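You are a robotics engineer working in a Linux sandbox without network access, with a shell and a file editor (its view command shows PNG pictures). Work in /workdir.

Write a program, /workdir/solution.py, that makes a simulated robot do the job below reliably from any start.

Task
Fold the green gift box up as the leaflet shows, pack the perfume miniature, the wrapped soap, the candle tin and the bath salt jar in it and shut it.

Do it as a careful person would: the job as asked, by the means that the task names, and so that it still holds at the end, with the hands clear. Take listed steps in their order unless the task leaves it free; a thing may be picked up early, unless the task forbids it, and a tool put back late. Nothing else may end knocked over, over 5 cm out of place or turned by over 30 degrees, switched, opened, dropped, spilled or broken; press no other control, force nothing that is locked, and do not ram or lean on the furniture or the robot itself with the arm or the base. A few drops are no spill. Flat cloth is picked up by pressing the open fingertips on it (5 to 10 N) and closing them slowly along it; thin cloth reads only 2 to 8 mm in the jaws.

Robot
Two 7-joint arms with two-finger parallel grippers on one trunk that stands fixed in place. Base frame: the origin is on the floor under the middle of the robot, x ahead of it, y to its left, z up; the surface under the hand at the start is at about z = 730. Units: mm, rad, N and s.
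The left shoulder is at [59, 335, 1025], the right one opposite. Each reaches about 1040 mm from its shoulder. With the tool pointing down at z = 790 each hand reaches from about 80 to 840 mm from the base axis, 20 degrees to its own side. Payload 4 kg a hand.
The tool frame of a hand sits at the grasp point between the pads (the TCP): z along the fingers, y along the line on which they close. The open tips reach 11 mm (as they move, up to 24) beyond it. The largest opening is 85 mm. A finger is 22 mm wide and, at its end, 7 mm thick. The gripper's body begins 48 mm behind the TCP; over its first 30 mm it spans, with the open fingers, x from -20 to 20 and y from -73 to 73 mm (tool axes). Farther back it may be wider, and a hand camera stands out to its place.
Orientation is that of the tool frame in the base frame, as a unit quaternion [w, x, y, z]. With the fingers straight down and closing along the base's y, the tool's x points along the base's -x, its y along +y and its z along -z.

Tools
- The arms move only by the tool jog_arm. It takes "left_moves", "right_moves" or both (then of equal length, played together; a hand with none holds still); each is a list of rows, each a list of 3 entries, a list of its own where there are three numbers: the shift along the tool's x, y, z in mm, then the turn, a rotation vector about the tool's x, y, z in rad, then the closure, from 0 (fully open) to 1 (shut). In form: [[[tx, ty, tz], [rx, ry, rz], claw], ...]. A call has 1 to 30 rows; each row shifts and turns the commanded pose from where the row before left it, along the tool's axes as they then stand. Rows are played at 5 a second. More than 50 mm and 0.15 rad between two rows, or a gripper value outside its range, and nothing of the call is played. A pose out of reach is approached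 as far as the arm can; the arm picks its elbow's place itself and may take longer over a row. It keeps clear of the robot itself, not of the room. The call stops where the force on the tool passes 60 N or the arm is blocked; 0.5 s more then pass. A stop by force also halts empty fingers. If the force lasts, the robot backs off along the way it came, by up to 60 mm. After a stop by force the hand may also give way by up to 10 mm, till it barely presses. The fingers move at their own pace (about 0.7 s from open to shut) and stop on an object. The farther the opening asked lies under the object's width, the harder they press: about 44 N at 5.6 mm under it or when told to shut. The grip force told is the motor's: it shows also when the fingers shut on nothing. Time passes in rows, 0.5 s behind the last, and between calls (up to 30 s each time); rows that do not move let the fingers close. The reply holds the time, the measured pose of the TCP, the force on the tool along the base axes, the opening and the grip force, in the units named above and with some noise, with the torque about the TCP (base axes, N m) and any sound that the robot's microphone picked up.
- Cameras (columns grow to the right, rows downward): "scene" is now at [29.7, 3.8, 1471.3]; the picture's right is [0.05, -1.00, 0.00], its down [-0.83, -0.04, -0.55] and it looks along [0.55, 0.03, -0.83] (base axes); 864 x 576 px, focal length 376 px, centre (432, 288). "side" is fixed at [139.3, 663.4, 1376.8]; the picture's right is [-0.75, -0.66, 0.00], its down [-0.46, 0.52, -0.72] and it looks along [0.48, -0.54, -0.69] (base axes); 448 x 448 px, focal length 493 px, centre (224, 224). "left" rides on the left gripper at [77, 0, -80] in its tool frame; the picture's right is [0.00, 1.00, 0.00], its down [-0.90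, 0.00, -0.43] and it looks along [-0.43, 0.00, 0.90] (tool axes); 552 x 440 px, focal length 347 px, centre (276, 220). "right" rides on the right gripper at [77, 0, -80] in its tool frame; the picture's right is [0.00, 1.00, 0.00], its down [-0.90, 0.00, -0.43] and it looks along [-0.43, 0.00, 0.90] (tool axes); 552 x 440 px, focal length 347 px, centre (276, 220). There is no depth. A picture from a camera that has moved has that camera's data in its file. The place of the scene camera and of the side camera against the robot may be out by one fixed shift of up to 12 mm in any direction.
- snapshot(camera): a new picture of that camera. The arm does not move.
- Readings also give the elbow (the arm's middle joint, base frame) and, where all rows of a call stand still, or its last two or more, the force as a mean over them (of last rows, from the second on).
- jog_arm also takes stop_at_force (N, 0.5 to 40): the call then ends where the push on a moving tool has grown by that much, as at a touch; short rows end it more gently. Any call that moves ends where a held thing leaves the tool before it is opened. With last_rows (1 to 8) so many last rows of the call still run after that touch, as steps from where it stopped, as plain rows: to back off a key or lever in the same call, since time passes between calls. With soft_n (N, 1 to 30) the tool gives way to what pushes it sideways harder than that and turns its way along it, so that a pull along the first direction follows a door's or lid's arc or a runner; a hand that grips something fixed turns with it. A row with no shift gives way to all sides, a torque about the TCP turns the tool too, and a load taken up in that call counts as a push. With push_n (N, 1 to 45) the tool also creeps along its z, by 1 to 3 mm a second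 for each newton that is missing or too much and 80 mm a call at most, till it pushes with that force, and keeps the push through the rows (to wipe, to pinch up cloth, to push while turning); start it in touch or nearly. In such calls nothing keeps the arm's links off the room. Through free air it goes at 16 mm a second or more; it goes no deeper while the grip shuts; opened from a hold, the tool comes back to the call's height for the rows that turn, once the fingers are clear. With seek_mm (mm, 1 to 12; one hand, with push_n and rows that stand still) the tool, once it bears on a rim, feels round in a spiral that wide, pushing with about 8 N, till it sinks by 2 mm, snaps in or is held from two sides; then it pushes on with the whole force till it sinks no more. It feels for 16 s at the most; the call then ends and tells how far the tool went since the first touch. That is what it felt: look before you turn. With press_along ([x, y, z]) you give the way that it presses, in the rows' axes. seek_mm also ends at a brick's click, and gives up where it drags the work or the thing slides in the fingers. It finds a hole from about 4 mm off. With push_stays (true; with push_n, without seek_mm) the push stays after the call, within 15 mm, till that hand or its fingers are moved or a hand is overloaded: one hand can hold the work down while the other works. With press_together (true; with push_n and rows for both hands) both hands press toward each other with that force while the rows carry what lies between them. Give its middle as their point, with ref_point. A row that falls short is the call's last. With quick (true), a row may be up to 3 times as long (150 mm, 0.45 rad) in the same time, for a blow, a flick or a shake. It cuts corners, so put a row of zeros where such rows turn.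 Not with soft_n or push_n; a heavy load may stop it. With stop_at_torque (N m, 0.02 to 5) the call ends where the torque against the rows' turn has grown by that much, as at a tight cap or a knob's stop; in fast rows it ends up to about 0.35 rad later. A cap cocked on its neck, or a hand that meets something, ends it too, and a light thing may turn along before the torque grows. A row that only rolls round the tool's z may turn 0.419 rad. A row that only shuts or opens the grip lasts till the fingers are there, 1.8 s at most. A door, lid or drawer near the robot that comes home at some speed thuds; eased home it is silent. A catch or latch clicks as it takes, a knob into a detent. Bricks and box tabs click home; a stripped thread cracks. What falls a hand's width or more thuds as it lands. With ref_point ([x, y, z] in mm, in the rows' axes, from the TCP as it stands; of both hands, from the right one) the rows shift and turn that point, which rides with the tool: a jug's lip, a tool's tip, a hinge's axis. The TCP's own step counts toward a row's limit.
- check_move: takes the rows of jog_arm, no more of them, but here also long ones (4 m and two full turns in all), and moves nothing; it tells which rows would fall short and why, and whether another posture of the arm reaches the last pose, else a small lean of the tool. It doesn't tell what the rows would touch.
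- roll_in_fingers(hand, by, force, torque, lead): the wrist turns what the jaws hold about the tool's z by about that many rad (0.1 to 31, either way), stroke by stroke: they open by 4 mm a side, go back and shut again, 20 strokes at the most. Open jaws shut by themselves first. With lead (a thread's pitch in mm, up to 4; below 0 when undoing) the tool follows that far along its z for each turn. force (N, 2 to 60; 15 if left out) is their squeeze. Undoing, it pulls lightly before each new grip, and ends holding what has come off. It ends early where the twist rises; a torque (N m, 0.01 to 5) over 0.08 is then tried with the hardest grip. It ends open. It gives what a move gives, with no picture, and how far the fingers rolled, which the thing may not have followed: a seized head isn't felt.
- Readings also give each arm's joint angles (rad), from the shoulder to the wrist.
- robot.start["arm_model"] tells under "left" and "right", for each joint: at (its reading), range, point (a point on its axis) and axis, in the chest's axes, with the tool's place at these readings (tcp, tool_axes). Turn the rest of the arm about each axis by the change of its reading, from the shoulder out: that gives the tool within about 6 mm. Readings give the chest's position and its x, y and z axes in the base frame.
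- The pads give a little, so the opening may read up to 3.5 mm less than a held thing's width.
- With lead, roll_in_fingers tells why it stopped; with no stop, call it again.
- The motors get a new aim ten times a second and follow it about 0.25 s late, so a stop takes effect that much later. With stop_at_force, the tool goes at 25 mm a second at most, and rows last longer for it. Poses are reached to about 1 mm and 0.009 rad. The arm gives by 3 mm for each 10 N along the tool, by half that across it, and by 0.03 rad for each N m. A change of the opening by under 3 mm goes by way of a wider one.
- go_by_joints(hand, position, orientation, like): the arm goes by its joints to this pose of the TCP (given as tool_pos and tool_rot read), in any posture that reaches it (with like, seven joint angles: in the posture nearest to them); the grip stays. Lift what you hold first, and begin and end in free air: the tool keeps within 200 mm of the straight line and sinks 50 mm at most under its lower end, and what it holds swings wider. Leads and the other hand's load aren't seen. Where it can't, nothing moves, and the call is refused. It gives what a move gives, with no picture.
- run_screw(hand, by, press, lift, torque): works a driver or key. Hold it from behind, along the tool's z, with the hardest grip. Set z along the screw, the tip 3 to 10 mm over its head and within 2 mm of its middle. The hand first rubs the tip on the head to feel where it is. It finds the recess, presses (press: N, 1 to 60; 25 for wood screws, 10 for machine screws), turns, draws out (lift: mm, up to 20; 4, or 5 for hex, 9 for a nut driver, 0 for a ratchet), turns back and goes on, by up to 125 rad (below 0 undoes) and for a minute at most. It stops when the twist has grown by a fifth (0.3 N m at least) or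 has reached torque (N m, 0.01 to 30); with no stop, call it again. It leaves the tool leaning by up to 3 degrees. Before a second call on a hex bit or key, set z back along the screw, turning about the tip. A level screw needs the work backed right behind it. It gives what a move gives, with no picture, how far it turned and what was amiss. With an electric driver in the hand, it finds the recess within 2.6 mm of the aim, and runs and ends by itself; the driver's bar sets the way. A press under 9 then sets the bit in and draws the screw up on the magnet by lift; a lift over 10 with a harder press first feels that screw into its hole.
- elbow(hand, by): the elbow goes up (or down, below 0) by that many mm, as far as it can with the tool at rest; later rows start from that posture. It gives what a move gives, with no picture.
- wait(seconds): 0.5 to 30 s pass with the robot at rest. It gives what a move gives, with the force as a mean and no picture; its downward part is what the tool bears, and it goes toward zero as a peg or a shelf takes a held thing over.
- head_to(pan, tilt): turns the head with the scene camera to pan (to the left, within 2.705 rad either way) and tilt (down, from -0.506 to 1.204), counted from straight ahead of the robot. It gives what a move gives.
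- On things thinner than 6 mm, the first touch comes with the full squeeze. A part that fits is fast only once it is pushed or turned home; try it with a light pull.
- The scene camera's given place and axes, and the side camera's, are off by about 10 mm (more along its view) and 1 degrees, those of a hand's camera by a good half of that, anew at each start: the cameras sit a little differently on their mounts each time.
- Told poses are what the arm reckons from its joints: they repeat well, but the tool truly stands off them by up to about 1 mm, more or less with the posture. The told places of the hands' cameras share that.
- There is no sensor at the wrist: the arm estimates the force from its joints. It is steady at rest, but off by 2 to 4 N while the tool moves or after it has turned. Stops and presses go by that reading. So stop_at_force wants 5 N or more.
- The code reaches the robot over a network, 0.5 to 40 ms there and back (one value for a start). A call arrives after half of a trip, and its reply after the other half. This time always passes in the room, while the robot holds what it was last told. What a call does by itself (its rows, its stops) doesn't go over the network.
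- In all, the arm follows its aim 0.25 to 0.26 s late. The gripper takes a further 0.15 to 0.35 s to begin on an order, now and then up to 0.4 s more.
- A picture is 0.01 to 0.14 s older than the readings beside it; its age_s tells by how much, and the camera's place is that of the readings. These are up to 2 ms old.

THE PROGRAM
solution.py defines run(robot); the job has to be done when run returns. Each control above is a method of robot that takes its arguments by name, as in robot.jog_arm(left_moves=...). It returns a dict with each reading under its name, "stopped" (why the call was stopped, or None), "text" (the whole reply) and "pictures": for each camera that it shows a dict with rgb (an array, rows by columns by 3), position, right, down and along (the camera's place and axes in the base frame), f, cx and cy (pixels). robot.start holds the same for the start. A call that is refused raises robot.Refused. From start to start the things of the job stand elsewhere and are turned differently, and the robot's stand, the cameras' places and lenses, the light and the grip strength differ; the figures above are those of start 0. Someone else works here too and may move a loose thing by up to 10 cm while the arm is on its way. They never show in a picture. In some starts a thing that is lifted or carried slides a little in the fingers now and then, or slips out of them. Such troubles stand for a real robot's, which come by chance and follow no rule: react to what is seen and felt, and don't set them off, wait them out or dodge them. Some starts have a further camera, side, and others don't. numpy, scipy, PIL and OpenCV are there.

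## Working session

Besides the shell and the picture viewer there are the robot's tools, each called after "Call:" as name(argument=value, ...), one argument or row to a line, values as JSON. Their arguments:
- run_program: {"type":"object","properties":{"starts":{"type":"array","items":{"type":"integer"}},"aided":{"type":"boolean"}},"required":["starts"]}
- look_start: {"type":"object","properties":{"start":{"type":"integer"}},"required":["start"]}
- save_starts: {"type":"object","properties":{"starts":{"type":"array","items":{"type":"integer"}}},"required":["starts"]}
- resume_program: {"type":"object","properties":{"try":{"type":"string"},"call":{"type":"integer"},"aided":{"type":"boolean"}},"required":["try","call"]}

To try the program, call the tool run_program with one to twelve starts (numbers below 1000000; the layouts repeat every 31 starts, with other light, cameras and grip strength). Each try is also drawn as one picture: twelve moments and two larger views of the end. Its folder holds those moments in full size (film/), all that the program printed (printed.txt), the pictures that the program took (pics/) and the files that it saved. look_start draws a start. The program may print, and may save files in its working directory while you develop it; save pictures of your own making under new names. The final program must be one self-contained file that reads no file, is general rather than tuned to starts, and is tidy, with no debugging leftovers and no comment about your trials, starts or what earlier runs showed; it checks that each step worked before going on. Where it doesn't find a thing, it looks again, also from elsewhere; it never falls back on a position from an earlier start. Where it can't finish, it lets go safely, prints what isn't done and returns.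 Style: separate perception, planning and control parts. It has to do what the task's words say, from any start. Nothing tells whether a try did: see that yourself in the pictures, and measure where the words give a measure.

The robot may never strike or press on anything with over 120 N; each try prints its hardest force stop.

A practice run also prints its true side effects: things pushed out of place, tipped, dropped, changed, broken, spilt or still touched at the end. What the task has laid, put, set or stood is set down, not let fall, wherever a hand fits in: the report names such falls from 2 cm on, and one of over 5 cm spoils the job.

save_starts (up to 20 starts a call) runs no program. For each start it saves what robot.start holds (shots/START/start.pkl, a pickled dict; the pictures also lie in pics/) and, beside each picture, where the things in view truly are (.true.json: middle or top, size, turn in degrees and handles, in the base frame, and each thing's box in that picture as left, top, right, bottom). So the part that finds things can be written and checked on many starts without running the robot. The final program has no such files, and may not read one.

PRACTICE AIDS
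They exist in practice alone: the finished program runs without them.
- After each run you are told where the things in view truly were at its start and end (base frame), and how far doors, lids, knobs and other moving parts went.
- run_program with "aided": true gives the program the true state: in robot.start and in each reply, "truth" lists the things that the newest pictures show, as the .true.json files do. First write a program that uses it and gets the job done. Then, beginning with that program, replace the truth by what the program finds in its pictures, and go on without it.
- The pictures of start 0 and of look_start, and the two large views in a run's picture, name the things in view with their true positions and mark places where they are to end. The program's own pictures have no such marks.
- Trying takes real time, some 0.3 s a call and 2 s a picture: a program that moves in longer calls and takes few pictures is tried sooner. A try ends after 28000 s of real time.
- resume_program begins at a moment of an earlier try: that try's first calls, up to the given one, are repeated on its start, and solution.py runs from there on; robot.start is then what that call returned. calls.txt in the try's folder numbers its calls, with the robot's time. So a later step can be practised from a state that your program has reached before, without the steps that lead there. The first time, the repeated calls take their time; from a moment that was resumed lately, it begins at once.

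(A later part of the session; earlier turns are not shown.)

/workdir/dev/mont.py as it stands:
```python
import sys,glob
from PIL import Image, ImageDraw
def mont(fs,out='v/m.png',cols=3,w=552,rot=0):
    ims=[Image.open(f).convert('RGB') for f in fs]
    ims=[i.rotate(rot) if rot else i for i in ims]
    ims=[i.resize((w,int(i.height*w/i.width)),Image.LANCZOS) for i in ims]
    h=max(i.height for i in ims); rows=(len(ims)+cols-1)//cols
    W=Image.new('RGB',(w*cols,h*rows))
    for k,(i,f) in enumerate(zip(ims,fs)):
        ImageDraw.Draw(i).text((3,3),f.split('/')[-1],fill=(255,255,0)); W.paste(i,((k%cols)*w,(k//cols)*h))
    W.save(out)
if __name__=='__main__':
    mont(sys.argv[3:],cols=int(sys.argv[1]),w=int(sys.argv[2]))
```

```bash
cd /workdir && cat src/p4*
```

```text
# ======================================================================================
# Control
# ======================================================================================

JOINT_GIVE = vec(1.0, 1.0, 1.0, 1.0, 1.6, 1.6, 1.6) * 1e-6     # rad per N mm
HAND_GIVE = vec(0.22, 0.22, 0.32)                               # mm per N along the tool's axes
MOST_GIVE = 29.0
FULL_OPENING = 85.0
PAD = vec(*[(x, y, 0) for x in (-10.6, 10.6) for y in (-6.5, 6.5)])
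FINGERS = np.concatenate([PAD, [(x, y, -6) for x in (-7.5, 7.5) for y in (-12.5, 12.5)]])


def tip_retreat(opening):
    """How far the fingertips draw back as they open."""
    return 56.7 - np.sqrt(57.0 ** 2 - (opening / 2 - 6) ** 2)


class Arms:
    """Both arms: what they were told, what they report and how they give under load."""

    def __init__(self, robot):
        self.robot, self.reply, self.model = robot, robot.start, robot.start["arm_model"]
        self.aims = {hand: self.pose(hand) for hand in HANDS}
        self.openings = dict.fromkeys(HANDS, FULL_OPENING)
        self.clicks = 0

    def call(self, control, **arguments):
        try:
            self.reply = getattr(self.robot, control)(**arguments)
        except self.robot.Refused as refusal:
            self.aims = {hand: self.pose(hand) for hand in HANDS}
            raise Trouble(f"{control} was refused: {refusal}") from refusal
        self.clicks += self.reply["text"].count("click")

    def pose(self, hand):
        axes = Rotation.from_quat(np.roll(self.reply[hand + "_tool_rot"], -1)).as_matrix()
        return vec(*self.reply[hand + "_tool_pos"]) + axes[:, 2] * TIP, axes

    def width(self, hand):
        return self.reply[hand + "_grip_width"]

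    def balls(self):
        """Balls (x, y, z, radius) that wrap both arms."""
        balls = []
        for hand in HANDS:
            (tip, axes), elbow = self.pose(hand), vec(*self.reply[hand + "_elbow"])
            own = hand_balls(self.width(hand))
            balls.append(np.c_[tip + (own[:, :3] - UP * TIP) @ axes.T, own[:, 3]])
            for end, radius in ((tip - axes[:, 2] * (TIP + WRIST), 55), (SHOULDERS[hand], 68)):
                balls.append(np.c_[np.linspace(elbow, end, 8), np.full(8, radius)])
        return np.concatenate(balls)

    def give(self, hand):
        """The matrix that takes a force at the fingertips to how far they yield."""
        model, (tip, axes) = self.model[hand], self.pose(hand)
        rot, shift = np.transpose(self.reply["chest axes"]), vec(*self.reply["chest position"])
        levers = []
        for point, axis, at, now in zip(model["point"], model["axis"], model["at"], self.reply[hand + "_joint angles"]):
            levers.append(np.cross(rot @ unit(axis), tip - rot @ point - shift))
            step = turn(axis, np.degrees(now - at))
            rot, shift = rot @ step, shift + rot @ (point - step @ point)
        return np.transpose(levers) * JOINT_GIVE @ levers + axes * HAND_GIVE @ axes.T

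    def lag(self, hand):
        """How far the fingertips stay short of their aim."""
        return self.aims[hand][0] - self.pose(hand)[0]

    def rows(self, paths, pace):
        """The jog rows that lead the hands together through their poses, `pace` mm a row at most."""
        rows = {hand: [] for hand in paths}
        for index in range(max(map(len, paths.values()))):
            legs, count = {}, 1
            for hand, path in paths.items():
                (tip, axes), (new_tip, new_axes) = self.aims[hand], path[min(index, len(path) - 1)]
                spin = Rotation.from_matrix(axes.T @ new_axes).as_rotvec()
                count = max(count, np.linalg.norm(new_tip - tip) / pace, np.linalg.norm(spin) / 0.14)
                legs[hand], self.aims[hand] = (tip, axes, new_tip - tip, spin), (new_tip, new_axes)
            count = int(np.ceil(count - 1e-6))
            for hand, (tip, axes, shift, spin) in legs.items():
                step = Rotation.from_rotvec(spin / count).as_matrix()
                for _ in range(count):
                    move = axes.T @ shift / count - (step[:, 2] - UP) * TIP
                    rows[hand].append([move.tolist(), (spin / count).tolist(), 1 - self.openings[hand] / FULL_OPENING])
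                    axes = axes @ step
        return rows

    def play(self, paths, pace=45.0):
        rows = self.rows(paths, pace)
        for first in range(0, len(next(iter(rows.values()))), 30):
            self.call("jog_arm", **{hand + "_moves": rows[hand][first:first + 30] for hand in paths})
            fault = self.reply["stopped"] or ("out of reach" in self.reply["text"] and "a pose was out of reach")
            if fault:
                self.aims.update({hand: self.pose(hand) for hand in paths})
                raise Trouble(fault)

    def play_free(self, paths, pace=45.0):
        """Move through free air, and take up the small error with which the hands arrive."""
        self.play({hand: list(path) + [path[-1]] for hand, path in paths.items()}, pace)
        for hand in paths:
            if np.linalg.norm(self.lag(hand)) > 6:
                raise Trouble(f"the {hand} hand did not arrive")
            self.aims[hand] = self.pose(hand)[0], self.aims[hand][1]

    def grip(self, hand, opening):
        self.openings[hand] = float(np.clip(opening, 0, FULL_OPENING))
        self.play({hand: [self.aims[hand]]})

    def wait(self, seconds):
        self.call("wait", seconds=seconds)

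    def rise(self, height):
        """Take off any push, then lift both hands straight up to a height over the table."""
        poses = {hand: (self.pose(hand)[0], self.aims[hand][1]) for hand in HANDS}
        if max(np.linalg.norm(self.lag(hand)) for hand in HANDS) > 3:
            self.play({hand: [(tip + UP, axes)] for hand, (tip, axes) in poses.items()}, 8)
        self.play({hand: [(tip + UP * max(TABLE_Z + height - tip[2], 0), axes)]
                   for hand, (tip, axes) in poses.items()}, 25)

    def reset(self, hand, tip, axes):
        """Go to a pose by the joints, into the plain elbow-up posture."""
        side = 1 if hand == "left" else -1
        swing = -side * np.radians(bearing(tip - SHOULDERS[hand]))
        roll = wrap(np.pi - side * np.radians(bearing(-axes[:, 0])) - swing, 2 * np.pi)
        self.call("go_by_joints", hand=hand, position=(tip - axes[:, 2] * TIP).tolist(),
                  orientation=np.roll(Rotation.from_matrix(axes).as_quat(), 1).tolist(),
                  like=[swing, 0.5, 0, 1.5, 0, 1.1, roll])
        self.aims[hand] = self.pose(hand) if self.reply["stopped"] else (tip, axes)


def set_down(arms, hand):
    """Lower what a hand holds till it is borne, and open the fingers."""
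    tip, axes = arms.pose(hand)
    arms.aims[hand] = tip, axes
    for z in np.arange(tip[2], TABLE_Z - 4, -5.0):
        arms.play({hand: [(vec(*tip[:2], z), axes)]})
        if arms.lag(hand)[2] < -2.5:
            break
    arms.grip(hand, arms.width(hand) + 14)


class Finger:
    """One hand, addressed in the box frame."""

    def __init__(self, arms, hand, box):
        self.arms, self.hand, self.box = arms, hand, box

    def axes(self):
        return frame(self.box.pose)[1].T @ self.arms.aims[self.hand][1]

    def tip(self):
        return to_local(self.box.pose, self.arms.pose(self.hand)[0])

    def aim(self, tip, push=(0, 0, 0), axes=None):
        """The pose to ask for so that the tip, held back at `tip`, pushes with the force `push`."""
        turned = frame(self.box.pose)[1]
        give = self.arms.give(self.hand) @ turned @ push
        give *= MOST_GIVE / max(np.linalg.norm(give), MOST_GIVE)
        return to_base(self.box.pose, tip) + give, turned @ (self.axes() if axes is None else axes)

    def touching(self, point, normal, axes=None, corners=FINGERS):
        """Where the tip is when the fingers touch, at `point`, a surface with that outward normal."""
        corners = corners @ (self.axes() if axes is None else axes).T
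        heights = corners @ normal
        weights = np.exp((heights.min() - heights) / 1.2)
        corner = weights @ corners / weights.sum()
        return point - corner + normal * (corner @ normal - heights.min())

    def follow(self, aims, pace=45.0):
        self.arms.play({self.hand: aims}, pace)

    def move(self, tip, push=(0, 0, 0), pace=25.0):
        self.follow([self.aim(tip, push)], pace)

    def move_free(self, tip, pace=25.0):
        self.arms.play_free({self.hand: [self.aim(tip)]}, pace)

    def stand_off(self, out):
        """From a point on the table to the tip, when the pad stands there and faces against `out`."""
        pad = PAD @ self.axes().T
        return -out * (pad @ out).min() - UP * pad[:, 2].min()


def swung(out, degrees):
    """The ways along a panel and toward which it turns, when it is folded up by an angle."""
    a = np.radians(degrees)
    return out * np.cos(a) + UP * np.sin(a), UP * np.cos(a) - out * np.sin(a)


def hold_down(finger, spot, force, brace=(0, 0, 0)):
    """Press on the card at a spot (x, y, height of its surface)."""
    tip = vec(*spot[:2], finger.touching(vec(*spot), UP)[2])
    finger.move(tip - UP, pace=4)
    finger.move(tip, brace - UP * force, pace=6)
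    if abs(finger.tip()[2] - tip[2]) > 6:
        raise Trouble("the holding finger did not land on the card")


def find_edge(finger, edge, out, force):
    """Slide the pad over the table against a cut edge and push on it; returns where the tip then is."""
    tip = edge + finger.stand_off(out)
    finger.move_free(tip + out * 9 + UP * 7)
    finger.move(tip + out * 9, -UP * 4, pace=4)
    tip[2] = max(finger.tip()[2], tip[2] - 0.7)
    expected = tip @ out
    finger.move(tip - out * 4, -UP * 5, pace=4)
    for _ in range(4):
        finger.move(tip, -out * force - UP * 3, pace=4)
        short = (finger.tip() - tip) @ out
        tip = tip + out * short
        if abs(tip @ out - expected) > 10:
            raise Trouble("the card's edge was not where it was seen")
        if abs(short) < 1.2:
            break
    return tip


def loosen_edge(finger, tip, out, force):
    """Lift a pushed edge a little and let it sink gently, so that it stays just off the table; push on it anew."""
    finger.follow([finger.aim(tip + UP * z, -out * force) for z in (8, 5)]
                  + [finger.aim(tip + UP * 4), finger.aim(tip + UP * 3 + out * 3)], 2)
    finger.follow([finger.aim(tip + out * 3, -UP * 2), finger.aim(tip, -out * force - UP * 2)], 3)


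def lift_edge(finger, tip, out, length, force, lead):
    """Lead a pushed edge up round its hinge to 60 degrees; friction makes it follow."""
    pivot, aims = tip - out * length + UP * 0.5, []
    for angle in np.linspace(0, 61, int(11 + length / 11) + 1)[1:]:
        along, ahead = swung(out, angle)
        tip = pivot + along * length + ahead * lead * np.interp(angle, [0, 14, 25, 60], [0, 0.7, 0.9, 0.4])
        aims.append(finger.aim(tip, -along * force * np.interp(angle, [25, 60], [1, 0.8])))
    finger.follow(aims)


def crease(finger, hinge, out, length, angle, force, seconds):
    """Push a half-raised panel upright and on to `angle`, so that it stands when it has sprung back."""
    radius, stand_off = 0.7 * length, finger.stand_off(out)

    def on_panel(degrees):
        along, ahead = swung(out, degrees)
        return finger.touching(hinge + UP * CARD / 2 + along * radius - ahead * CARD / 2, -ahead)

    def pressing(degrees, push):
        return finger.aim(on_panel(degrees), swung(out, degrees)[1] * push)
    clear = hinge + stand_off + out * (length + 6)
    finger.follow([finger.aim(clear + UP * max(finger.tip()[2] - 4, 5)), finger.aim(clear + UP * 5)], 12)
    finger.follow([finger.aim(hinge + stand_off + out * length * np.cos(np.radians(d))
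                              + UP * np.interp(d, [25, 90], [5, radius]), -out * 6) for d in np.linspace(25, 80, 8)]
                  + [pressing(d, np.interp(d, [80, angle - 20, angle], [4, min(force, 8), force]))
                     for d in np.linspace(84, angle, int((angle - 80) / 9) + 1)])
    for _ in range(3):
        short = (on_panel(angle) - finger.tip()) @ swung(out, angle)[1]
        if short < 0.6:
            break
        force += min(2.2 * short, 5)
        finger.follow([pressing(angle, force)])
    finger.arms.wait(seconds)
    finger.follow([pressing(d, 0) for d in np.linspace(angle - 10, 70, 5)]
                  + [finger.aim(hinge + stand_off + out * 24 + UP * radius)])


def swing_ear(finger, sx, sy, angle, force, seconds):
    """Sweep an ear in round its upright hinge."""
    def pressing(degrees, push):
        a = np.radians(degrees)
        along, normal = vec(-sx * np.sin(a), sy * np.cos(a), 0), vec(sx * np.cos(a), sy * np.sin(a), 0)
        point = vec(96.5 * sx, 73.3 * sy, np.interp(degrees, [20, 110], [10, 16])) + along * 27
        return finger.aim(point + normal * (CARD / 2 - (FINGERS @ finger.axes().T @ normal).min()), -normal * push)
    finger.follow([pressing(-65, 0)] + [pressing(d, np.interp(d, [angle - 20, angle], [2, force]))
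                                        for d in np.linspace(-65, angle, 19)], 15)
    finger.arms.wait(seconds)
    finger.follow([pressing(d, 0) for d in np.linspace(angle - 15, 55, 7)])


def square_side(finger, sx, sy):
    """From beside a folded ear, go round the corner and push its side upright again."""
    out = vec(sx, 0, 0)
    upright = finger.touching(vec(97.5 * sx, 48 * sy, 0), out) * [1, 1, 0] + UP * 26
    finger.follow([finger.aim(upright + out * 17 + vec(0, sy * 52, 0)), finger.aim(upright + out * 17)], 25)
    finger.follow([finger.aim(upright, -out * 4)] * 2 + [finger.aim(upright + out * 8)], 5)


def roll_wall(finger, wall, top, inner):
    """Push the front strip upright from the angles that it has, then over the ears and down to the box's floor."""
    out = vec(0, -1, 0)

    def leading(y, z, push=(0, 0, 0)):
        return finger.aim(vec(0, y, z) + finger.stand_off(out), push)

    def trailing(y, z, push):
        return finger.aim(vec(0, y, z) + finger.stand_off(-out), push)
    if top + inner > 60:
        corners = [out * 78 + swung(out, angle)[0] * 38 for angle in np.linspace(min(wall, 80), 90, 6)]
        finger.follow([leading(corners[0][1] - 22, corners[0][2] - 10)] + [leading(y, z - 8) for _, y, z in corners], 15)
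        finger.follow([leading(y, z) for y, z in ((-78, 36), (-76.5, 42), (-72, 42), (-69, 40), (-65, 37), (-48, 36))], 1.5)
        if finger.arms.lag(finger.hand) @ frame(finger.box.pose)[1] @ out < -9:
            raise Trouble("the finger did not get over the front wall")
        aims = [trailing(y, z, -out * 4 - UP * 12) for y, z in np.linspace((-70, 44), (-62, 41), 3)]
        aims += [trailing(y, z, -UP * 8) for y, z in np.linspace((-60, 36), (-54, 22), 4)]
    else:
        aims = []
        for angle in np.arange(wall, 56, 8.0):
            along = swung(out, angle + top + inner)[0]
            _, y, z = out * 76.5 + swung(out, angle)[0] * 38 + swung(out, angle + top)[0] * 7 + along * 26
            aims += [leading(y - 20, z)] * (not aims) + [leading(y, z)]
        aims += [leading(y, z) for y, z in ((-108, 68), (-98, 66), (-88, 65), (-78, 64))]
        for angle in np.arange(35, 131, 5.0):
            along, ahead = swung(out, 90 + angle)
            point = vec(0, -76.5, 39.5) + 7 * swung(out, 90 + angle / 2)[0] + along * 28 - ahead * CARD / 2
            aims.append(finger.aim(finger.touching(point, -ahead, corners=PAD), ahead * 6))
    finger.follow(aims + [trailing(-52, z, out * 3 - UP * 4) for z in np.linspace(20, CARD, 7)], 15)


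def push_tabs(finger):
    """Push the inner wall's foot to its slots, with a drag upward that eases the tabs along; returns the wall's y."""
    out, low = vec(0, -1, 0), finger.tip()[2] + 0.5
    for force in (10, 16, 20, 23, 25, 25, 25):
        finger.move((0, finger.tip()[1] - 1, low), (out + UP * 0.25) * force, pace=3)
        if finger.tip()[1] < -66:   # the box is sliding
            break
    else:
        finger.move(finger.tip(), out * 16 - UP * 6, pace=4)
    wall = min(finger.tip()[1] - 14, -73)
    finger.move(finger.tip() - out * 6, pace=6)
    return wall


def press_wall(finger, wall=-73):
    """Press on the wall's top, so that the tabs sink into their slots."""
    finger.follow([finger.aim((0, finger.tip()[1], 54)), finger.aim((0, wall, 50))], 25)
    hold_down(finger, (0, wall, 41), 22)


def pinch_wall(finger):
    """Squeeze the inner wall against the front wall, low down, till its tabs stand over their slots."""
    arms, hand = finger.arms, finger.hand
    arms.grip(hand, 52)
    finger.move_free(vec(0, -60, 48))
    finger.move(vec(0, -60, 22), pace=6)
    if arms.lag(hand)[2] < -5:
        raise Trouble("the fingers landed on the front wall")
    finger.move(vec(0, -60, 3), pace=6)
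    for opening in (36, 24, 0):
        arms.openings[hand] = opening
        finger.move(vec(0, -78 + max(opening, 10) / 2, 5.2 - tip_retreat(opening)), pace=4)
        arms.wait(0.6)
    arms.grip(hand, 26)
    finger.move(vec(0, -72, 58))
    arms.grip(hand, 0)


def on_lid(wall, lid, distance):
    """A point on the lid's outer face at a distance from its hinge, for angles of back wall and lid."""
    back = vec(0, 1, 0)
    along, ahead = swung(back, wall + lid)
    return vec(0, 76.5, CARD / 2) + swung(back, wall)[0] * 38 + along * distance - ahead * CARD / 2


class LidHand:
    """A hand at the back (side 1) or front (side -1) of the box, led by the pad's edge that faces it."""

    def __init__(self, finger, side):
        self.finger, self.side, self.camera = finger, side, split_axes(finger.axes())[0]

    def aim(self, point, lean, push=(0, 0, 0)):
        axes = hand_axes(self.camera, 90 * self.side, lean)
        return self.finger.aim(self.finger.touching(vec(*point), vec(0, self.side, 0), axes, PAD), push, axes)

    def trace(self, points, lean, pace=45.0, push=(0, 0, 0)):
        """Lead the edge through points (y, z) in the box's middle plane."""
        self.finger.follow([self.aim((0, *point), lean, push) for point in points], pace)

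    def carry(self, keys, rows=4):
        """Lead the edge over the lid by keys (back wall's angle, lid's angle, distance, lift, lean)."""
        aims = []
        for first, last in zip(keys, keys[1:]):
            for wall, lid, distance, lift, lean in np.linspace(first, last, rows + 1)[1:]:
                aims.append(self.aim(on_lid(wall, lid, distance) + UP * lift, lean))
        self.finger.follow(aims)


def crease_lid(back):
    """With the floor held down, raise the lid and fold it till it and the back wall stay half raised."""
    find_edge(back.finger, vec(0, 259.2, 0), vec(0, 1, 0), 10)
    back.carry([(0, 0, 138, 0, 0), (4, 12, 138, 0, 0), (9, 28, 139, 0, 0), (12, 46, 140, 0, 0)])
    back.trace([(270, 100), (290, 16)], 0, 20)
    back.carry([(0, 14, 165, -22, 0), (0, 15, 143, -22, 0), (8, 38, 143, -22, 8), (10, 62, 121, 0, 20),
                (9, 83, 105, 0, 20), (3, 89, 50, 0, 20), (0, 88, 10, 0, 20)])
    back.trace([(114, 8), (112, 8)] + [on_lid(a, 0, 0)[1:] + [-2.5 - 1.5 * np.sin(np.radians(a)), 9]
                                       for a in (4, 8, 12, 16, 21, 26, 31, 36, 41, 46)], 20)
    back.finger.arms.wait(2)
    back.trace([(100, 26), (110, 18), (125, 12), (160, 12)], 20)


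def crease_back_wall(back, front):
    """With the front hand as a stop, push the back wall upright."""
    front.trace([(-96, 55)], 28)
    front.trace([(-96, 12), (-90, 12)], 28, 15)
    front.trace([(-78, 12)], 28, 4)
    points = [(76.5 + 38 * np.cos(np.radians(a)) - 6, 1.5 + 38 * np.sin(np.radians(a)) - np.interp(a, [22, 45, 90], [7, 8, 12]))
              for a in np.linspace(28, 98, 12)]
    back.trace([(140, 9), (122, 9), (113, 9), (109, 9)] + points, 16)
    back.finger.arms.wait(4)
    back.trace([(80, 27), (92, 26), (105, 24), (120, 24)], 16)


def pin_lid(back):
    """Bring the lid over and pin its hinge down on the back ears."""
    back.carry([(30, 50, 17, 0, 16), (48, 50, 17, 0, 16), (66, 54, 17, 0, 16), (84, 60, 17, 0, 16),
                (92, 66, 17, 0, 16), (92, 72, 17, -2, 16)])
    back.finger.follow([back.aim((0, 60, 45.5), 16, vec(0, -2, -24))], 3)


def tuck_lid(back, front):
    """Push the flap in over the front wall, let the lid sink, and press it home."""
    front.trace([(-104, 30)], 20)
    front.trace([(y, 45) for y in (-104, -92, -87, -83, -79, -75, -71, -67, -64, -61)], 3)
    back.finger.follow([back.aim((0, y, z), lean, vec(0, -5, -26))
                        for y, z, lean in np.linspace((62, 45.5, 16), (61, 41, 0), 7)[1:]])
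    front.finger.follow([front.aim((x, -61, 45), 3) for x in (20, -20, 0)], 7)
    front.trace([(-70, 45), (-80, 48), (-85, 75), (-40, 80)], 3, 20)
    front.trace([(-40, 37)], 3, 6, -UP * 8)
    back.finger.arms.wait(5)
```

```bash
cd /workdir && cat src/p5*; cat dev/wrap.py
```

```text
# ======================================================================================
# The job
# ======================================================================================

HOVER = 105.0
CARRY = 48.0        # height of a carried good's foot over the table
TRIES = 4
TABS = 2


class Job:
    """Goes through the leaflet's steps, and checks each before the next."""

    def __init__(self, robot):
        self.robot, self.arms, self.room, self.box = robot, Arms(robot), Room(), Box()
        self.cameras = {name: Camera(name) for name in ("scene",) + HANDS}
        self.head = tuple(robot.start["head pan, tilt"])
        self.steps = leaflet_steps()
        self.step, self.tries = None, Counter()
        self.places = {}    # where each good was last seen
        self.held = None    # a hand and the good that it has closed on

    # ---- looking

    def view(self, name):
        return View(self.cameras[name], self.robot.snapshot(camera=name)["pictures"][name], self.arms.balls())

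    def look(self, names=("scene",) + HANDS, moved=()):
        """Update the box from new pictures; returns how far it was from where it was expected."""
        before = to_base(self.box.pose, Room.BORNE)
        if not self.box.track([self.view(name) for name in names], moved):
            raise Trouble("the box is not where it was expected")
        return np.linalg.norm(to_base(self.box.pose, Room.BORNE) - before, axis=1).max()

    def inspect(self, panel, moved):
        """Look at a panel from two sides, with the hand that gets there more easily."""
        target = BLANK.edges(self.box.pose, self.box.angles)[BLANK.owned_by([panel])].mean(0)
        distance = max(240, self.hover_height() + 130)
        poses = {hand: [viewpoint(self.room, hand, target, distance, turns) for turns in ([-90, -60, -30], [30, 60, 90])]
                 for hand in HANDS}
        hand = min(HANDS, key=lambda hand: sum(self.room.strain(hand, *pose) for pose in poses[hand]))
        views = []
        for pose in poses[hand]:
            self.travel({hand: pose})
            views += [self.view(hand), self.view("scene")]
        if not self.box.track(views, moved):
            raise Trouble("the box is not where it was expected")

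    def seek(self, what, finder, least):
        """(view, pose) of a thing in the scene camera; the head turns if the thing isn't in sight."""
        for number, (pan, tilt) in enumerate([(0, 0), (0.5, 0), (-0.5, 0), (0, -0.3)]):
            if number:
                self.arms.call("head_to", pan=self.head[0] + pan, tilt=self.head[1] + tilt)
            view = self.view("scene")
            score, pose = finder(view)
            if score > least:
                break
        if number:
            self.arms.call("head_to", pan=self.head[0], tilt=self.head[1])
        if score <= least:
            raise Trouble(f"the {what} cannot be found")
        return view, pose

    def find_box(self):
        """Look for the box all over the table."""
        scene, pose = self.seek("box", lambda view: search_box(view, self.box.angles), 0.3)
        self.box.pose = fit_box([scene], pose, self.box.angles, spans=(15, 8, 4))[0]
        return scene

    def survey(self):
        """Find the blank, learn the cameras' errors from it, and map what stands round it."""
        for hand in HANDS:
            self.arms.reset(hand, *PARKED[hand])
            self.arms.grip(hand, 0)
        self.map_room(self.find_box())
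        views = [view for hand in HANDS for view in self.calibrate(hand)]
        self.travel({})
        scene = self.view("scene")
        outlines = fit_box(views + [scene], self.box.pose, {}, cameras=[scene.camera], spans=(40, 25, 15, 8, 4, 3, 2))[2]
        if not all(fits([outline]) for outline in outlines):
            raise Trouble("the pictures of the blank do not agree")
        self.map_room(scene)

    def calibrate(self, hand):
        """Learn how a hand's camera sits, from three views of the blank."""
        views = []
        for swing in (-110, 0, 110):
            self.travel({hand: viewpoint(self.room, hand, to_base(self.box.pose, (0, 50, 0)), 330, [swing, swing * 0.8])})
            views.append(self.view(hand))
        self.box.pose = fit_box(views, self.box.pose, {}, cameras=[self.cameras[hand]], spans=(30, 20, 12, 8, 4, 2, 1.5))[0]
        return views

    def map_room(self, scene):
        room = Room()
        room.note_table(to_base(self.box.pose, Room.BORNE))
        room.add("board", Block(self.seek("board", find_board, 0.3)[1], BOARD[:2] + (36,)))
        room.add("leaflet", Block(self.seek("leaflet", find_leaflet, 0.3)[1], LEAFLET, LEAFLET_SLOPE))
        room.note_table(find_table(scene, room.table, BLANK.edges(self.box.pose, {})))
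        self.room = room

    # ---- moving

    def hover_height(self):
        return max(HOVER, self.box.height() + 30)

    def above(self, tip, axes):
        """The pose in the base frame that hovers over a pose in the box frame."""
        return to_base(self.box.pose, (*tip[:2], self.hover_height())), frame(self.box.pose)[1] @ axes

    def travel(self, ends):
        """Take the hands to poses over the table; a hand without one parks."""
        self.arms.play_free(transit(self.room, self.arms.aims, {**PARKED, **ends}))

    def approach(self, keys):
        """Hover over the first key poses, and make sure that the box is still there."""
        self.travel({hand: self.above(*poses[0]) for hand, poses in keys.items()})
        if self.look(("scene", *keys)) > 20:
            raise Trouble("the box has been moved")

    def take_stance(self, stance, force, brace=(0, 0, 0)):
        """Bring both hands down and hold the card with one; returns the working and the holding finger."""
        self.approach(stance.keys)
        worker, holder = (Finger(self.arms, hand, self.box) for hand in (stance.worker, other(stance.worker)))
        firsts = {finger: stance.keys[finger.hand][0] for finger in (worker, holder)}
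        self.arms.play_free({finger.hand: [finger.aim((*tip[:2], max(tip[2], 18)), axes=axes)]
                             for finger, (tip, axes) in firsts.items()}, 25)
        hold_down(holder, (*firsts[holder][0][:2], CARD), force, brace)
        seen_from_above = self.box.pose
        shift = self.look()
        if shift > 12:
            raise Trouble("the box has been moved")
        if shift < 6:
            self.box.pose = seen_from_above
        return worker, holder

    def slide_box(self, hand, grip, poses):
        """Pinch a standing side and slide the box through the poses."""
        self.approach({hand: [grip]})
        finger, (tip, axes) = Finger(self.arms, hand, self.box), grip
        self.arms.grip(hand, 32)
        self.arms.play_free({hand: [finger.aim(tip, axes=axes)]}, 15)
        self.arms.grip(hand, 0)
        try:
            self.arms.play({hand: [(to_base(pose, tip), frame(pose)[1] @ axes) for pose in poses]}, 20)
        finally:
            now, now_axes = self.arms.pose(hand)
            yaw = bearing(now_axes[:, 0]) - bearing(axes[:, 0])
            self.box.pose = vec(*(now - frame((0, 0, yaw))[1] @ tip)[:2], yaw)
            self.arms.grip(hand, 32)
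        self.arms.rise(HOVER)
        self.arms.grip(hand, 0)
        self.look(("scene", hand))

    # ---- the steps

    def raise_flap(self, step, stance):
        out, length = step.where
        hinge = (stance.keys[stance.worker][0][0] - out * (length + 22)) * [1, 1, 0]
        worker, _ = self.take_stance(stance, 34, out * 5)
        standing = self.box.angles.get(step.name, 0)
        if standing < 22:
            force = 18 if step.name == "flap" else 16
            lift_edge(worker, find_edge(worker, hinge + out * length, out, force), out, length, force, 7)
        angle, force, seconds = (100, 6, 1) if step.name == "flap" else (157, 14, 2.5)
        again = self.tries[step.name] * (standing > step.goal[step.name] - 15)
        crease(worker, hinge, out, length, angle + min(4 * again, 9), force, seconds * (1 + again))

    def swing_ear(self, step, stance):
        worker, _ = self.take_stance(stance, 22)
        angle, force, seconds = (160, 5, 4) if step.where[1] > 0 else (155, 3, 1.5)
        swing_ear(worker, *step.where, angle, force, seconds * (1 + self.tries[step.name]))
        square_side(worker, *step.where)

    def roll_wall(self, step, stance):
        out, folds = vec(0, -1, 0), [self.box.angles.get(name, 0) for name in FRONT_STRIP]
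        worker, holder = self.take_stance(stance, 30, out * 3)
        self.arms.clicks = 0
        if sum(folds) < 25:
            tip = find_edge(worker, out * 158, out, 10)
            loosen_edge(worker, tip, out, 10)
            lift_edge(worker, tip, out, 81.5, 9, 1)
            folds = 60, 0, 0
        roll_wall(worker, *folds)
        holder.move(holder.tip(), vec(0, 10, -36), pace=5)
        press_wall(worker, push_tabs(worker))

    def lock_wall(self, step, stance):
        self.approach(stance.keys)
        finger = Finger(self.arms, stance.worker, self.box)
        pinch_wall(finger)
        press_wall(finger)

    def shut_lid(self, step, stance):
        worker, holder = self.take_stance(stance, 32)
        back, front = LidHand(worker, 1), LidHand(holder, -1)
        crease_lid(back)
        holder.move(holder.tip() + UP, pace=8)
        holder.move(holder.tip() + UP * 55)
        crease_back_wall(back, front)
        pin_lid(back)
        tuck_lid(back, front)

    def pack(self, step, stance):
        for good in GOODS:
            if good not in self.places:
                self.search_good(good, stance.worker)
            if not self.is_packed(good):
                self.pack_good(good, stance.worker)
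        seen = self.survey_goods(stance.worker, self.box.pose, [-30, 0, 30])
        for good in GOODS:
            if good not in seen:
                self.search_good(good, stance.worker)

    # ---- the goods

    def level_at(self, place):
        """Height of what a good stands on at a place."""
        point = vec(*place[:2], TABLE_Z + 1)
        if self.room.blocks["board"].gap(point) < 0:
            return TABLE_Z + BOARD[2]
        panel = BLANK.panel_at(to_local(self.box.pose, point[None]))[0]
        return TABLE_Z + CARD * (panel >= 0 and abs(self.box.angles.get(BLANK.NAMES[panel], 0)) < 10)

    def spot(self, view, good, middle, half):
        """Note where a view shows a good near a place; tells whether it does."""
        score, place = find_good(view, good, middle, half, self.level_at(middle), 2.0)
        score, place = find_good(view, good, place, 8, self.level_at(place))
        if score > 0.35:
            self.places[good] = place
        return score > 0.35

    def survey_goods(self, hand, middle, turns):
        """Look down on a place, and note the goods there; returns those that are seen."""
        self.arms.openings[hand] = FULL_OPENING
        self.travel({hand: viewpoint(self.room, hand, vec(*middle[:2], TABLE_Z), 300, turns)})
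        view = self.view(hand)
        self.arms.openings[hand] = 0.0
        return [good for good in GOODS if self.spot(view, good, middle, 190)]

    def search_good(self, good, hand):
        middles = [self.places.pop(good)] if good in self.places else []
        board, box = self.room.blocks["board"].pose, self.box.pose
        for turns, middle in itertools.product(([-30, 0, 30], [-110, -80, 80, 110]), middles + [board, box, (board + box) / 2]):
            if good in self.survey_goods(hand, middle, turns):
                return
        raise Trouble(f"the {good.name} cannot be found")

    def is_packed(self, good):
        return good in self.places and np.abs(to_local(self.box.pose, (*self.places[good][:2], 0))[:2] - good.slot).max() < 10

    def pick(self, good, hand):
        """Take a good in the hand that suits; returns that hand and its axes at the slot."""
        arms = self.arms
        for _ in range(3):
            neighbours = walls(self.box.pose) + [Block(place, another.outline) for another, place in self.places.items()
                                                 if another is not good]
            planned = self.places[good]
            hand, (tip, axes), put = plan_grasp(self.room, good, planned, self.level_at(planned), self.box.pose, neighbours)
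            arms.openings[hand] = good.size[0] + 18
            self.travel({hand: (tip + UP * 70, axes)})
            if not self.spot(self.view(hand), good, planned, 25):
                self.search_good(good, hand)
            elif np.linalg.norm((self.places[good] - planned)[:2]) < 10 and abs(wrap(self.places[good][2] - planned[2], 180)) < 15:
                break
        else:
            raise Trouble(f"the {good.name} is not seen the same twice")
        place = self.places[good]
        tip, axes = vec(*place[:2], tip[2]), turn(UP, wrap(place[2] - planned[2], 180)) @ axes
        arms.play_free({hand: [(tip + UP * 32, axes), (tip + UP * 14, axes)]}, 12)
        arms.play_free({hand: [(tip, axes)]}, 6)
        self.held = hand, good
        arms.grip(hand, 0)
        if abs(arms.width(hand) - good.size[0] + 1.5) > 5:
            raise Trouble(f"the {good.name} is not in the fingers")
        return hand, put

    def pack_good(self, good, hand):
        hand, put = self.pick(good, hand)
        arms, finger = self.arms, Finger(self.arms, hand, self.box)
        tip, axes = arms.aims[hand]
        lifted, over_slot = (vec(*tip[:2], TABLE_Z + CARRY + GRASP_HEIGHT), axes), (*good.slot, CARRY + GRASP_HEIGHT)
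        poses, count = glide(self.room, hand, lifted, finger.aim(over_slot, axes=put))
        arms.play({hand: [lifted]}, 12)
        arms.play_free({hand: list(zip(*poses(count)))}, 30)
        self.look(("scene", hand))
        arms.play_free({hand: [finger.aim(over_slot, axes=put)]}, 20)
        finger.move((*good.slot, 24), pace=8)
        if arms.lag(hand)[2] < -5:
            raise Trouble(f"the {good.name} met something over its place")
        finger.move((*good.slot, CARD + GRASP_HEIGHT), -UP * 2, pace=5)
        finger.move(finger.tip())
        arms.grip(hand, good.size[0] + 10)
        self.held, self.places[good] = None, to_base(self.box.pose, (*good.slot, 0))
        arms.rise(HOVER)
        if not self.spot(self.view(hand), good, self.places[good], 25):
            self.search_good(good, hand)
        arms.openings[hand] = 0.0
        if not self.is_packed(good):
            raise Trouble(f"the {good.name} is not in its place")

    # ---- the order of things

    def fault(self, step):
        """What is still amiss about a step, if anything."""
        for panel, least in step.goal.items():
            if self.box.angles.get(panel, 0) < least:
                return f"the {panel} stands at {self.box.angles.get(panel, 0):.0f} degrees"
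        if step.motion == "lock_wall" and self.arms.clicks < TABS:
            return "the tabs have not clicked home"
        if step.motion == "pack" and not all(map(self.is_packed, GOODS)):
            return "not all the goods are in their places"
        return None

    def todo(self):
        return [step for step in self.steps if self.fault(step)]

    def choose(self):
        """The next step and the stance for it, after sliding the box to a better place if need be."""
        def easiest():
            return min(((step, step.stance(self.room, self.box.pose)) for step in due(self.todo())),
                       key=lambda choice: choice[1].cost)
        step, stance = easiest()
        if stance.cost > 1.4:
            gain, *route = slide_route(self.room, self.box.pose, self.box.angles, self.todo())
            if gain > 0.7:
                self.slide_box(*route)
                step, stance = easiest()
        return step, stance

    def take_stock(self):
        """See how the box stands after a step; look closer, or all over the table, where that isn't clear."""
        moved, goal = (self.step.leaves, self.step.goal) if self.step else ({}, {})
        found = self.box.track([self.view(name) for name in self.cameras], moved)
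        doubtful = [panel for panel, least in goal.items() if panel in self.box.unseen or self.box.angles.get(panel, 0) < least]
        if not found:
            self.travel({})
            self.find_box()
        if doubtful or not found:
            self.inspect((doubtful + ["floor"])[0], moved)

    def advance(self):
        self.step = None
        self.step, stance = self.choose()
        getattr(self, self.step.motion)(self.step, stance)
        self.box.angles.update(self.step.leaves)
        self.arms.rise(self.hover_height())
        self.take_stock()
        if self.fault(self.step):
            raise Trouble(self.fault(self.step))

    def let_go(self):
        """Set down what is held, take off any push and lift both hands clear."""
        arms = self.arms
        if self.held:
            (hand, good), self.held = self.held, None
            self.places[good] = vec(*arms.pose(hand)[0][:2], self.places[good][2])
            if arms.width(hand) > 15:
                set_down(arms, hand)
        arms.rise(HOVER + 110 * (self.step is self.steps[-1]))
        arms.wait(0.5)
        arms.aims = {hand: arms.pose(hand) for hand in HANDS}
        arms.openings = dict.fromkeys(HANDS, 0.0)

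    def run(self):
        surveyed, settled = False, True
        while not settled or self.todo():
            try:
                if not settled:
                    self.let_go()
                if not surveyed:
                    self.survey()
                elif not settled:
                    self.take_stock()
                else:
                    self.advance()
                surveyed = settled = True
            except Trouble as trouble:
                name, settled = self.step.name if self.step else None, False
                self.tries[name] += 1
                if self.tries[name] >= TRIES * (2 if name == "goods" else 1):
                    print(f"Giving up, since {trouble}. Not done:", ", ".join(step.name for step in self.todo()))
                    break
        with suppress(Trouble):
            if not settled:
                self.let_go()
            self.travel({})


def run(robot):
    Job(robot).run()

# ---------------- dev wrapper
import builtins, pickle, time, traceback, base64, zlib, functools
np.set_printoptions(suppress=True, precision=1, linewidth=220)
_log = open('log.txt', 'w')
def say(*a): builtins.print(*a, file=_log, flush=True)
TN = {'left lid wing': 'left wing', 'right lid wing': 'right wing', 'lid flap': 'flap'}
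SH = {'left side':'Ls','right side':'Rs','left front ear':'Lfe','right front ear':'Rfe','left back ear':'Lbe','right back ear':'Rbe','front wall':'FW','wall top':'WT','inner wall':'IW','back wall':'BW','lid':'Lid','left wing':'Lw','right wing':'Rw','flap':'Fl'}
class Spy:
    def __init__(s, r):
        s.r = r; s.start = r.start; s.Refused = r.Refused; s.n = 0; s.T = {}; s.shots = 0; s.clock = r.start.get('clock', 0); s.note(r.start)
    def note(s, rep):
        s.clock = rep.get('clock', s.clock)
        for t in rep.get('truth') or []:
            n = t['name'].replace('green gift box ', ''); s.T[TN.get(n, n)] = t
    def __getattr__(s, k):
        f = getattr(s.r, k)
        def g(**kw):
            s.n += 1; rep = f(**kw); s.note(rep)
            if k == 'snapshot': s.shots += 1
            else:
                odd = [l for l in rep['text'].split('\n') if ': [' not in l and 'grip_' not in l and 'clock' not in l and 'joints allow' not in l and 'stops so far' not in l and l.strip() not in ('stopped: no', 'stopped: None', '')]
                if odd: say('    #%d' % s.n, ' / '.join(odd)[:200])
            return rep
        return g
    def angles(s): return {n: s.T[n]['now'] for n in SH if n in s.T}
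    def pose(s):
        b = s.T.get('green gift box'); return b and vec(*b['centre'][:2], b['yaw'])
def angs(a, only=None): return ' '.join('%s%.0f' % (SH[n], v) for n, v in a.items() if (abs(v) > 1.5 if only is None else n in only))
J = None; LOOKS = []; CK = {}
def state(tag, f=None):
    s = '  %-10s t%.0f ' % (tag, J.robot.clock) + angs(J.robot.angles(), getattr(J, 'focus', None))
    b = J.robot.T.get('green gift box')
    if b and b['tilt']: s += ' tilt%d' % b['tilt']
    for h in ([f.hand] if f else HANDS):
        t = to_local(J.box.pose, J.arms.pose(h)[0])
        if t[2] < 150:
            F = np.linalg.solve(J.arms.give(h), J.arms.lag(h)) @ frame(J.box.pose)[1]
            s += ' |%s %.1f,%.1f,%.1f F%.0f,%.0f,%.0f' % (h[0], *t, *F) + (' w%.1f' % J.arms.width(h) if J.arms.width(h) > .5 else '')
    say(s)
def traced(name):
    f = globals()[name]
    def g(*a, **k):
        try: return f(*a, **k)
        finally: state(name)
    globals()[name] = g
for _n in TRACE: traced(_n)
_wait = Arms.wait
def wait(s, seconds):
    _wait(s, seconds)
    if 'wait' in OPT: state('wait')
Arms.wait = wait
_view = Job.view
def view(s, name):
    v = _view(s, name); v.shot = s.robot.shots; return v
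Job.view = view
_track = Box.track
def track(s, views, moved=(), *a, **k):
    before = (s.pose.copy(), dict(s.angles)); t0 = time.process_time(); ok = _track(s, views, moved, *a, **k); R = J.robot; tp, ta = R.pose(), R.angles()
    LOOKS.append(dict(views=[(v.camera.name, v.shot, v.balls, v.camera.mount.copy(), v.camera.gains) for v in views], before=before, moved=list(moved), pose=tp, angles=ta, est=(s.pose.copy(), dict(s.angles)), step=getattr(J, 'stepname', ''), things={g.name: R.T.get(g.name) for g in GOODS}))
    pickle.dump(LOOKS, open('looks.pkl', 'wb'))
    if tp is not None:
        e = s.pose - tp; e[2] = wrap(e[2])
        if moved or not ok or np.abs(e).max() > 3.5 or 'looks' in OPT:
            say('  look%d' % (len(LOOKS) - 1), ''.join(v.camera.name[0] for v in views), '' if ok else 'LOST', 'err', e, ' '.join('%s%.0f/%.0f' % (SH[n], s.angles.get(n, 0), ta.get(n, np.nan)) for n in SH if n in moved or abs(s.angles.get(n, 0) - ta.get(n, 0)) > 8 and n in ta), '%.1fs' % (time.process_time() - t0))
        if 'truepose' in OPT and (not ok or np.abs(e).max() > 3): s.pose = tp; ok = True
        if 'trueangles' in OPT: s.angles.update({n: v for n, v in ta.items() if abs(v) > 3 or n in s.angles})
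    elif moved or not ok:
        say('  look%d' % (len(LOOKS) - 1), '' if ok else 'LOST', s.pose, angs(s.angles, moved))
    return ok
Box.track = track
def logged(name, text):
    f = getattr(Job, name)
    def g(s, *a, **k):
        t = text(s, *a)
        if t: say(t)
        return f(s, *a, **k)
    setattr(Job, name, g)
def steptext(s, step, stance):
    s.focus = set(step.leaves) if step.name not in ('lid',) else {'back wall', 'lid', 'flap', 'left wing', 'right wing'}; s.stepname = step.name
    def d(h):
        c, l = split_axes(stance.keys[h][0][1]); return '%s %s cam%.0f lean%.0f@%.0f' % (h[0], stance.keys[h][0][0][:2].astype(int).tolist(), c, np.degrees(np.linalg.norm(l)), bearing(l) - 90)
    return '#%d t%.0f %s cost %.1f box %s: ' % (s.robot.n, s.robot.clock, step.name.upper(), stance.cost, s.box.pose.astype(int).tolist()) + '; '.join(map(d, stance.keys))
for _n in ('raise_flap', 'swing_ear', 'roll_wall', 'lock_wall', 'shut_lid', 'pack'): logged(_n, steptext)
logged('slide_box', lambda s, h, g, p: '#%d t%.0f SLIDE %s %s -> %s' % (s.robot.n, s.robot.clock, h, p[0].astype(int).tolist(), p[-1].astype(int).tolist()))
logged('pack_good', lambda s, g, *a: ' #%d t%.0f %s' % (s.robot.n, s.robot.clock, g.name))
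logged('inspect', lambda s, p, *a: ' #%d inspect %s' % (s.robot.n, p))
logged('find_box', lambda s: s.box.pose is not None and ' #%d find_box' % s.robot.n)
SCORES = []
def scored(name):
    f = globals()[name]
    def g(*a, **k):
        r = f(*a, **k); SCORES.append('%s %.2f' % (name[name.index('_') + 1:], r[0])); return r
    globals()[name] = g
for _n in ('search_box', 'find_board', 'find_leaflet'): scored(_n)
_survey = Job.survey
def survey(s):
    try: _survey(s)
    finally:
        T = s.robot.T; err = lambda n, key, per: [np.append(s.room.blocks[n].pose[:2] - t['centre'][:2], wrap(s.room.blocks[n].pose[2] - t['yaw'], per)).round().astype(int).tolist() for k, t in T.items() if key in k and n in s.room.blocks][:1]
        say('survey', ' '.join(SCORES), err('board', 'board', 180), err('leaflet', 'leaflet', 360))
Job.survey = survey
def print(*a): say('PRINT', *a); builtins.print(*a)
_spot = Job.spot
def spot(s, view, good, *a, **k):
    ok = _spot(s, view, good, *a, **k); t = s.robot.T.get(good.name)
    if not ok and 'goods' in OPT: say('   not seen', good.name)
    elif not ok: pass
    elif t:
        c = to_base((*t['centre'][:2], t['yaw']), (0, -9.5 if good is GOODS[0] else 0, 0)); p = s.places[good]; e = p[:2] - c[:2]; a = wrap(p[2] - t['yaw'], 1 if good.is_round else 180)
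        if np.abs(e).max() > 2.5 or abs(a) > 4 or t['tilt']: say('   seen', good.name, e, round(a), 'tilt', t['tilt'])
    return ok
Job.spot = spot
_T = Trouble.__init__
def _tinit(s, *a):
    say('  !! #%d t%.0f' % (J.robot.n, J.robot.clock), *a); Exception.__init__(s, *a)
    if J.box.pose is not None: state('trouble')
Trouble.__init__ = _tinit
_advance = Job.advance
def advance(s, *a, **k):
    s.arms.wait(0.5)
    d = dict(clicks=s.arms.clicks, aims=s.arms.aims, openings=s.arms.openings, model=s.arms.model, pose=s.box.pose, angles=s.box.angles, todo=[x.name for x in s.todo()], tries=s.tries, places={g.name: p for g, p in s.places.items()},
             cams={n: (c.mount, c.gains) for n, c in s.cameras.items()}, blocks={n: (b.pose, b.size, b.slope) for n, b in s.room.blocks.items()}, table=s.room.table)
    CK[s.robot.n] = pickle.dumps(d); pickle.dump(CK, open('ck.pkl', 'wb')); say('@%d' % s.robot.n) if 'ck' in OPT else 0
    if s.todo()[0].name in STOP: raise SystemExit
    return _advance(s, *a, **k)
Job.advance = advance
_init = Job.__init__
def init(s, robot):
    global J
    J = s
    if RESUME:
        RESUME_AT, d = min(((at, pickle.loads(zlib.decompress(base64.b64decode(r)))) for at, r in RESUME), key=lambda c: sum(np.linalg.norm(c[1]['aims'][h][0] + UP * TIP - robot.start[h + '_tool_pos']) for h in HANDS)); robot.start = dict(robot.start, arm_model=d['model'])
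    _init(s, robot)
    if RESUME:
        s.arms.aims, s.arms.openings, s.box.pose, s.box.angles, s.tries = d['aims'], d['openings'], d['pose'], d['angles'], d['tries']
        s.tries = Counter(s.tries); s.arms.clicks = d.get('clicks', 0); s.places = {g: d['places'][g.name] for g in GOODS if g.name in d['places']}
        for n, (m, g) in d['cams'].items(): s.cameras[n].mount, s.cameras[n].gains = m, g
        s.room.blocks = {n: Block(*b) for n, b in d['blocks'].items()}; s.room.table = d['table']; s.survey = lambda: None; robot.n = RESUME_AT
Job.__init__ = init
_run = run
def run(robot):
    t0 = time.time(); R = Spy(robot)
    try: _run(R)
    except (SystemExit, Trouble): pass
    except Exception: say(traceback.format_exc())
    say('END #%d t%.0f real %.0f cpu %.0f' % (R.n, R.clock, time.time() - t0, time.process_time()), angs(R.angles()), 'todo', [x.name for x in J.todo()][:3])
```

```bash
cd /workdir && cat dev/x3.py; python3 dev/mont.py 2 700 runs/065_start0/pics/496_left.png runs/065_start0/pics/497_scene.png runs/065_start0/pics/499_left.png runs/065_start0/pics/501_left.png; ls runs/065_start0 runs/065_start0/pics | head -60
```

```text
TRIES=1
def pack(s,step,stance):
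    s.places.pop(GOODS[1],None); s.search_good(GOODS[1],'left'); s.pack_good(GOODS[1],'left'); raise SystemExit
Job.pack=pack
Job.todo=lambda s:[s.steps[-2]]
_g=Arms.grip
def grip(s,h,o):
    if o==0:
        s.robot.snapshot(camera=h); s.robot.snapshot(camera='scene'); state('pre')
        _g(s,h,o); state('grip'); s.robot.snapshot(camera=h); s.wait(1); state('grip'); s.robot.snapshot(camera=h)
    else: _g(s,h,o)
Arms.grip=grip
runs/065_start0:
calls.txt
ck.pkl
film
film.png
log.txt
pics
printed.txt
solution.py

runs/065_start0/pics:
489_left.json
489_left.png
491_left.json
491_left.png
493_left.json
493_left.png
496_left.json
496_left.png
497_scene.json
497_scene.png
499_left.json
499_left.png
501_left.json
501_left.png
```

View /workdir/v/m.png

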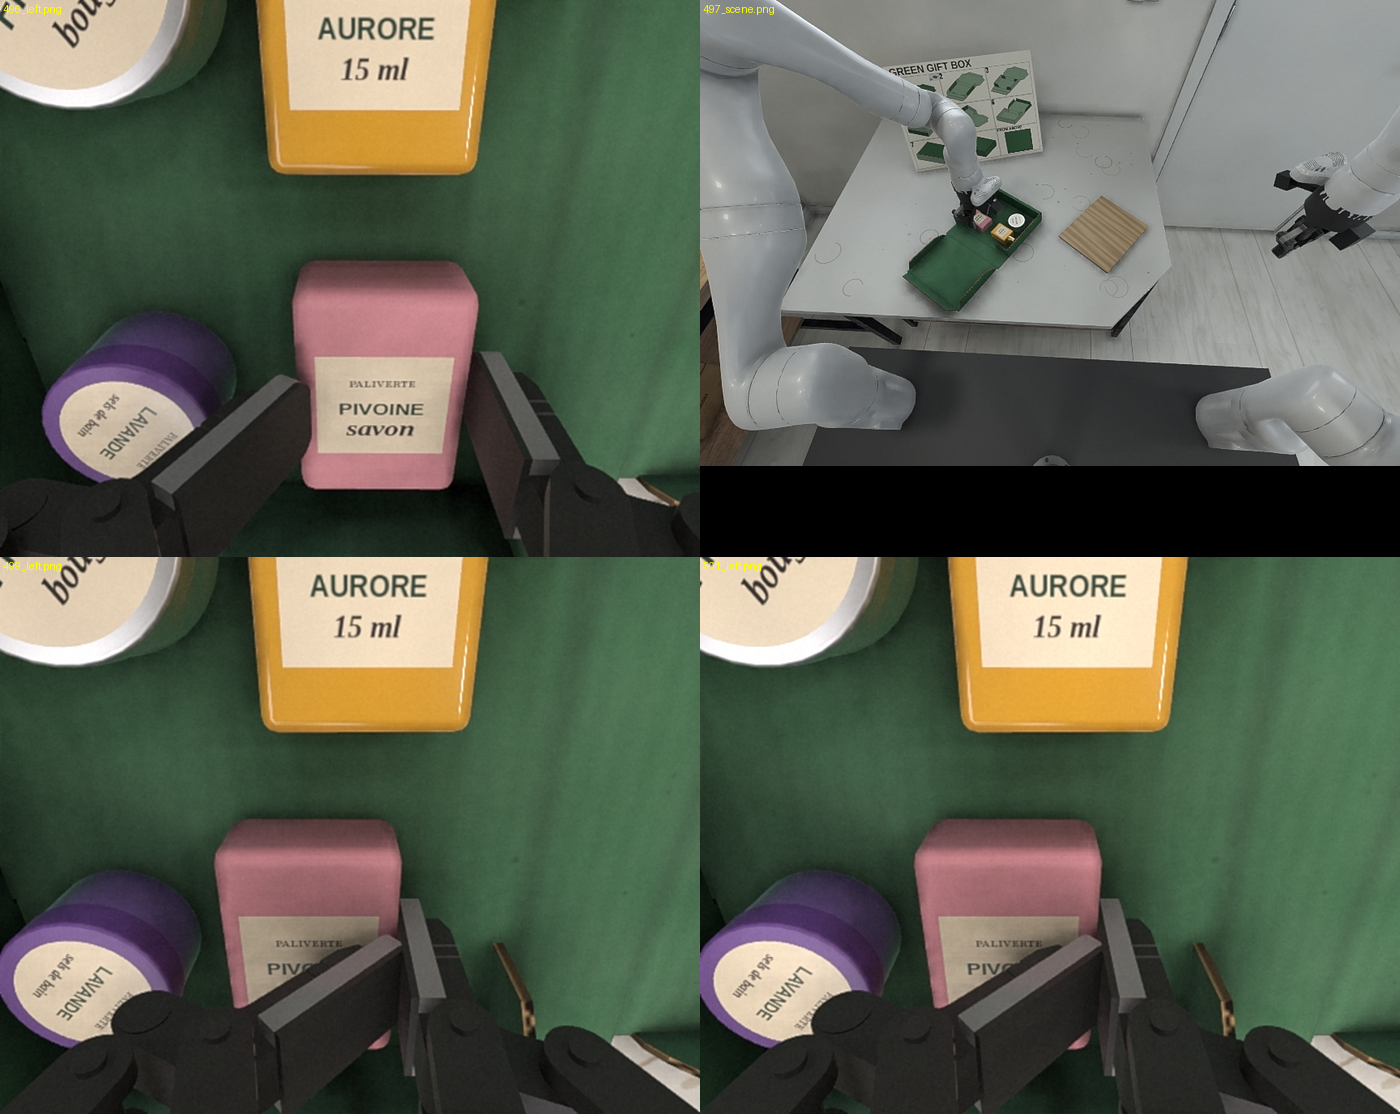

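```bash
cd /workdir && cat runs/065_start0/log.txt; cat runs/065_start0/calls.txt | tail -20
```

```text
@444
 #448 t582 wrapped soap
  pre        t590 Ls91 Rs91 Lfe90 Rfe90 Lbe94 Rbe94 FW89 WT87 IW92 Lw96 |l 41.2,26.7,9.4 F0,0,0 w62.3
  grip       t592 Ls91 Rs91 Lfe90 Rfe90 Lbe94 Rbe94 FW89 WT87 IW92 Lw96 |l 40.8,27.9,8.8 F1,-1,0 w27.0
  grip       t594 Ls91 Rs91 Lfe90 Rfe90 Lbe94 Rbe94 FW89 WT87 IW92 Lw96 |l 40.9,28.0,8.8 F0,-1,0 w27.0
  !! #458 t594 the wrapped soap is not in the fingers
  trouble    t594 Ls91 Rs91 Lfe90 Rfe90 Lbe94 Rbe94 FW89 WT87 IW92 Lw96 |l 40.9,28.0,8.8 F0,-1,0 w27.0
PRINT Giving up, since the wrapped soap is not in the fingers. Not done: goods
END #465 t604 real 50 cpu 8 Ls91 Rs91 Lfe90 Rfe90 Lbe94 Rbe94 FW89 WT87 IW92 Lw96 Rw95 Fl52 todo ['goods']
446 578.7 s snapshot
447 582.5 s jog_arm
448 582.5 s snapshot
449 586.7 s jog_arm
450 586.8 s snapshot
451 588.9 s jog_arm
452 590.3 s jog_arm
453 590.3 s snapshot
454 590.3 s snapshot
455 592.5 s jog_arm
456 592.5 s snapshot
457 594.0 s wait
458 594.0 s snapshot
459 594.7 s jog_arm
460 595.6 s jog_arm
461 597.1 s jog_arm
462 597.8 s jog_arm
463 599.2 s jog_arm
464 600.2 s wait
465 603.7 s jog_arm
```

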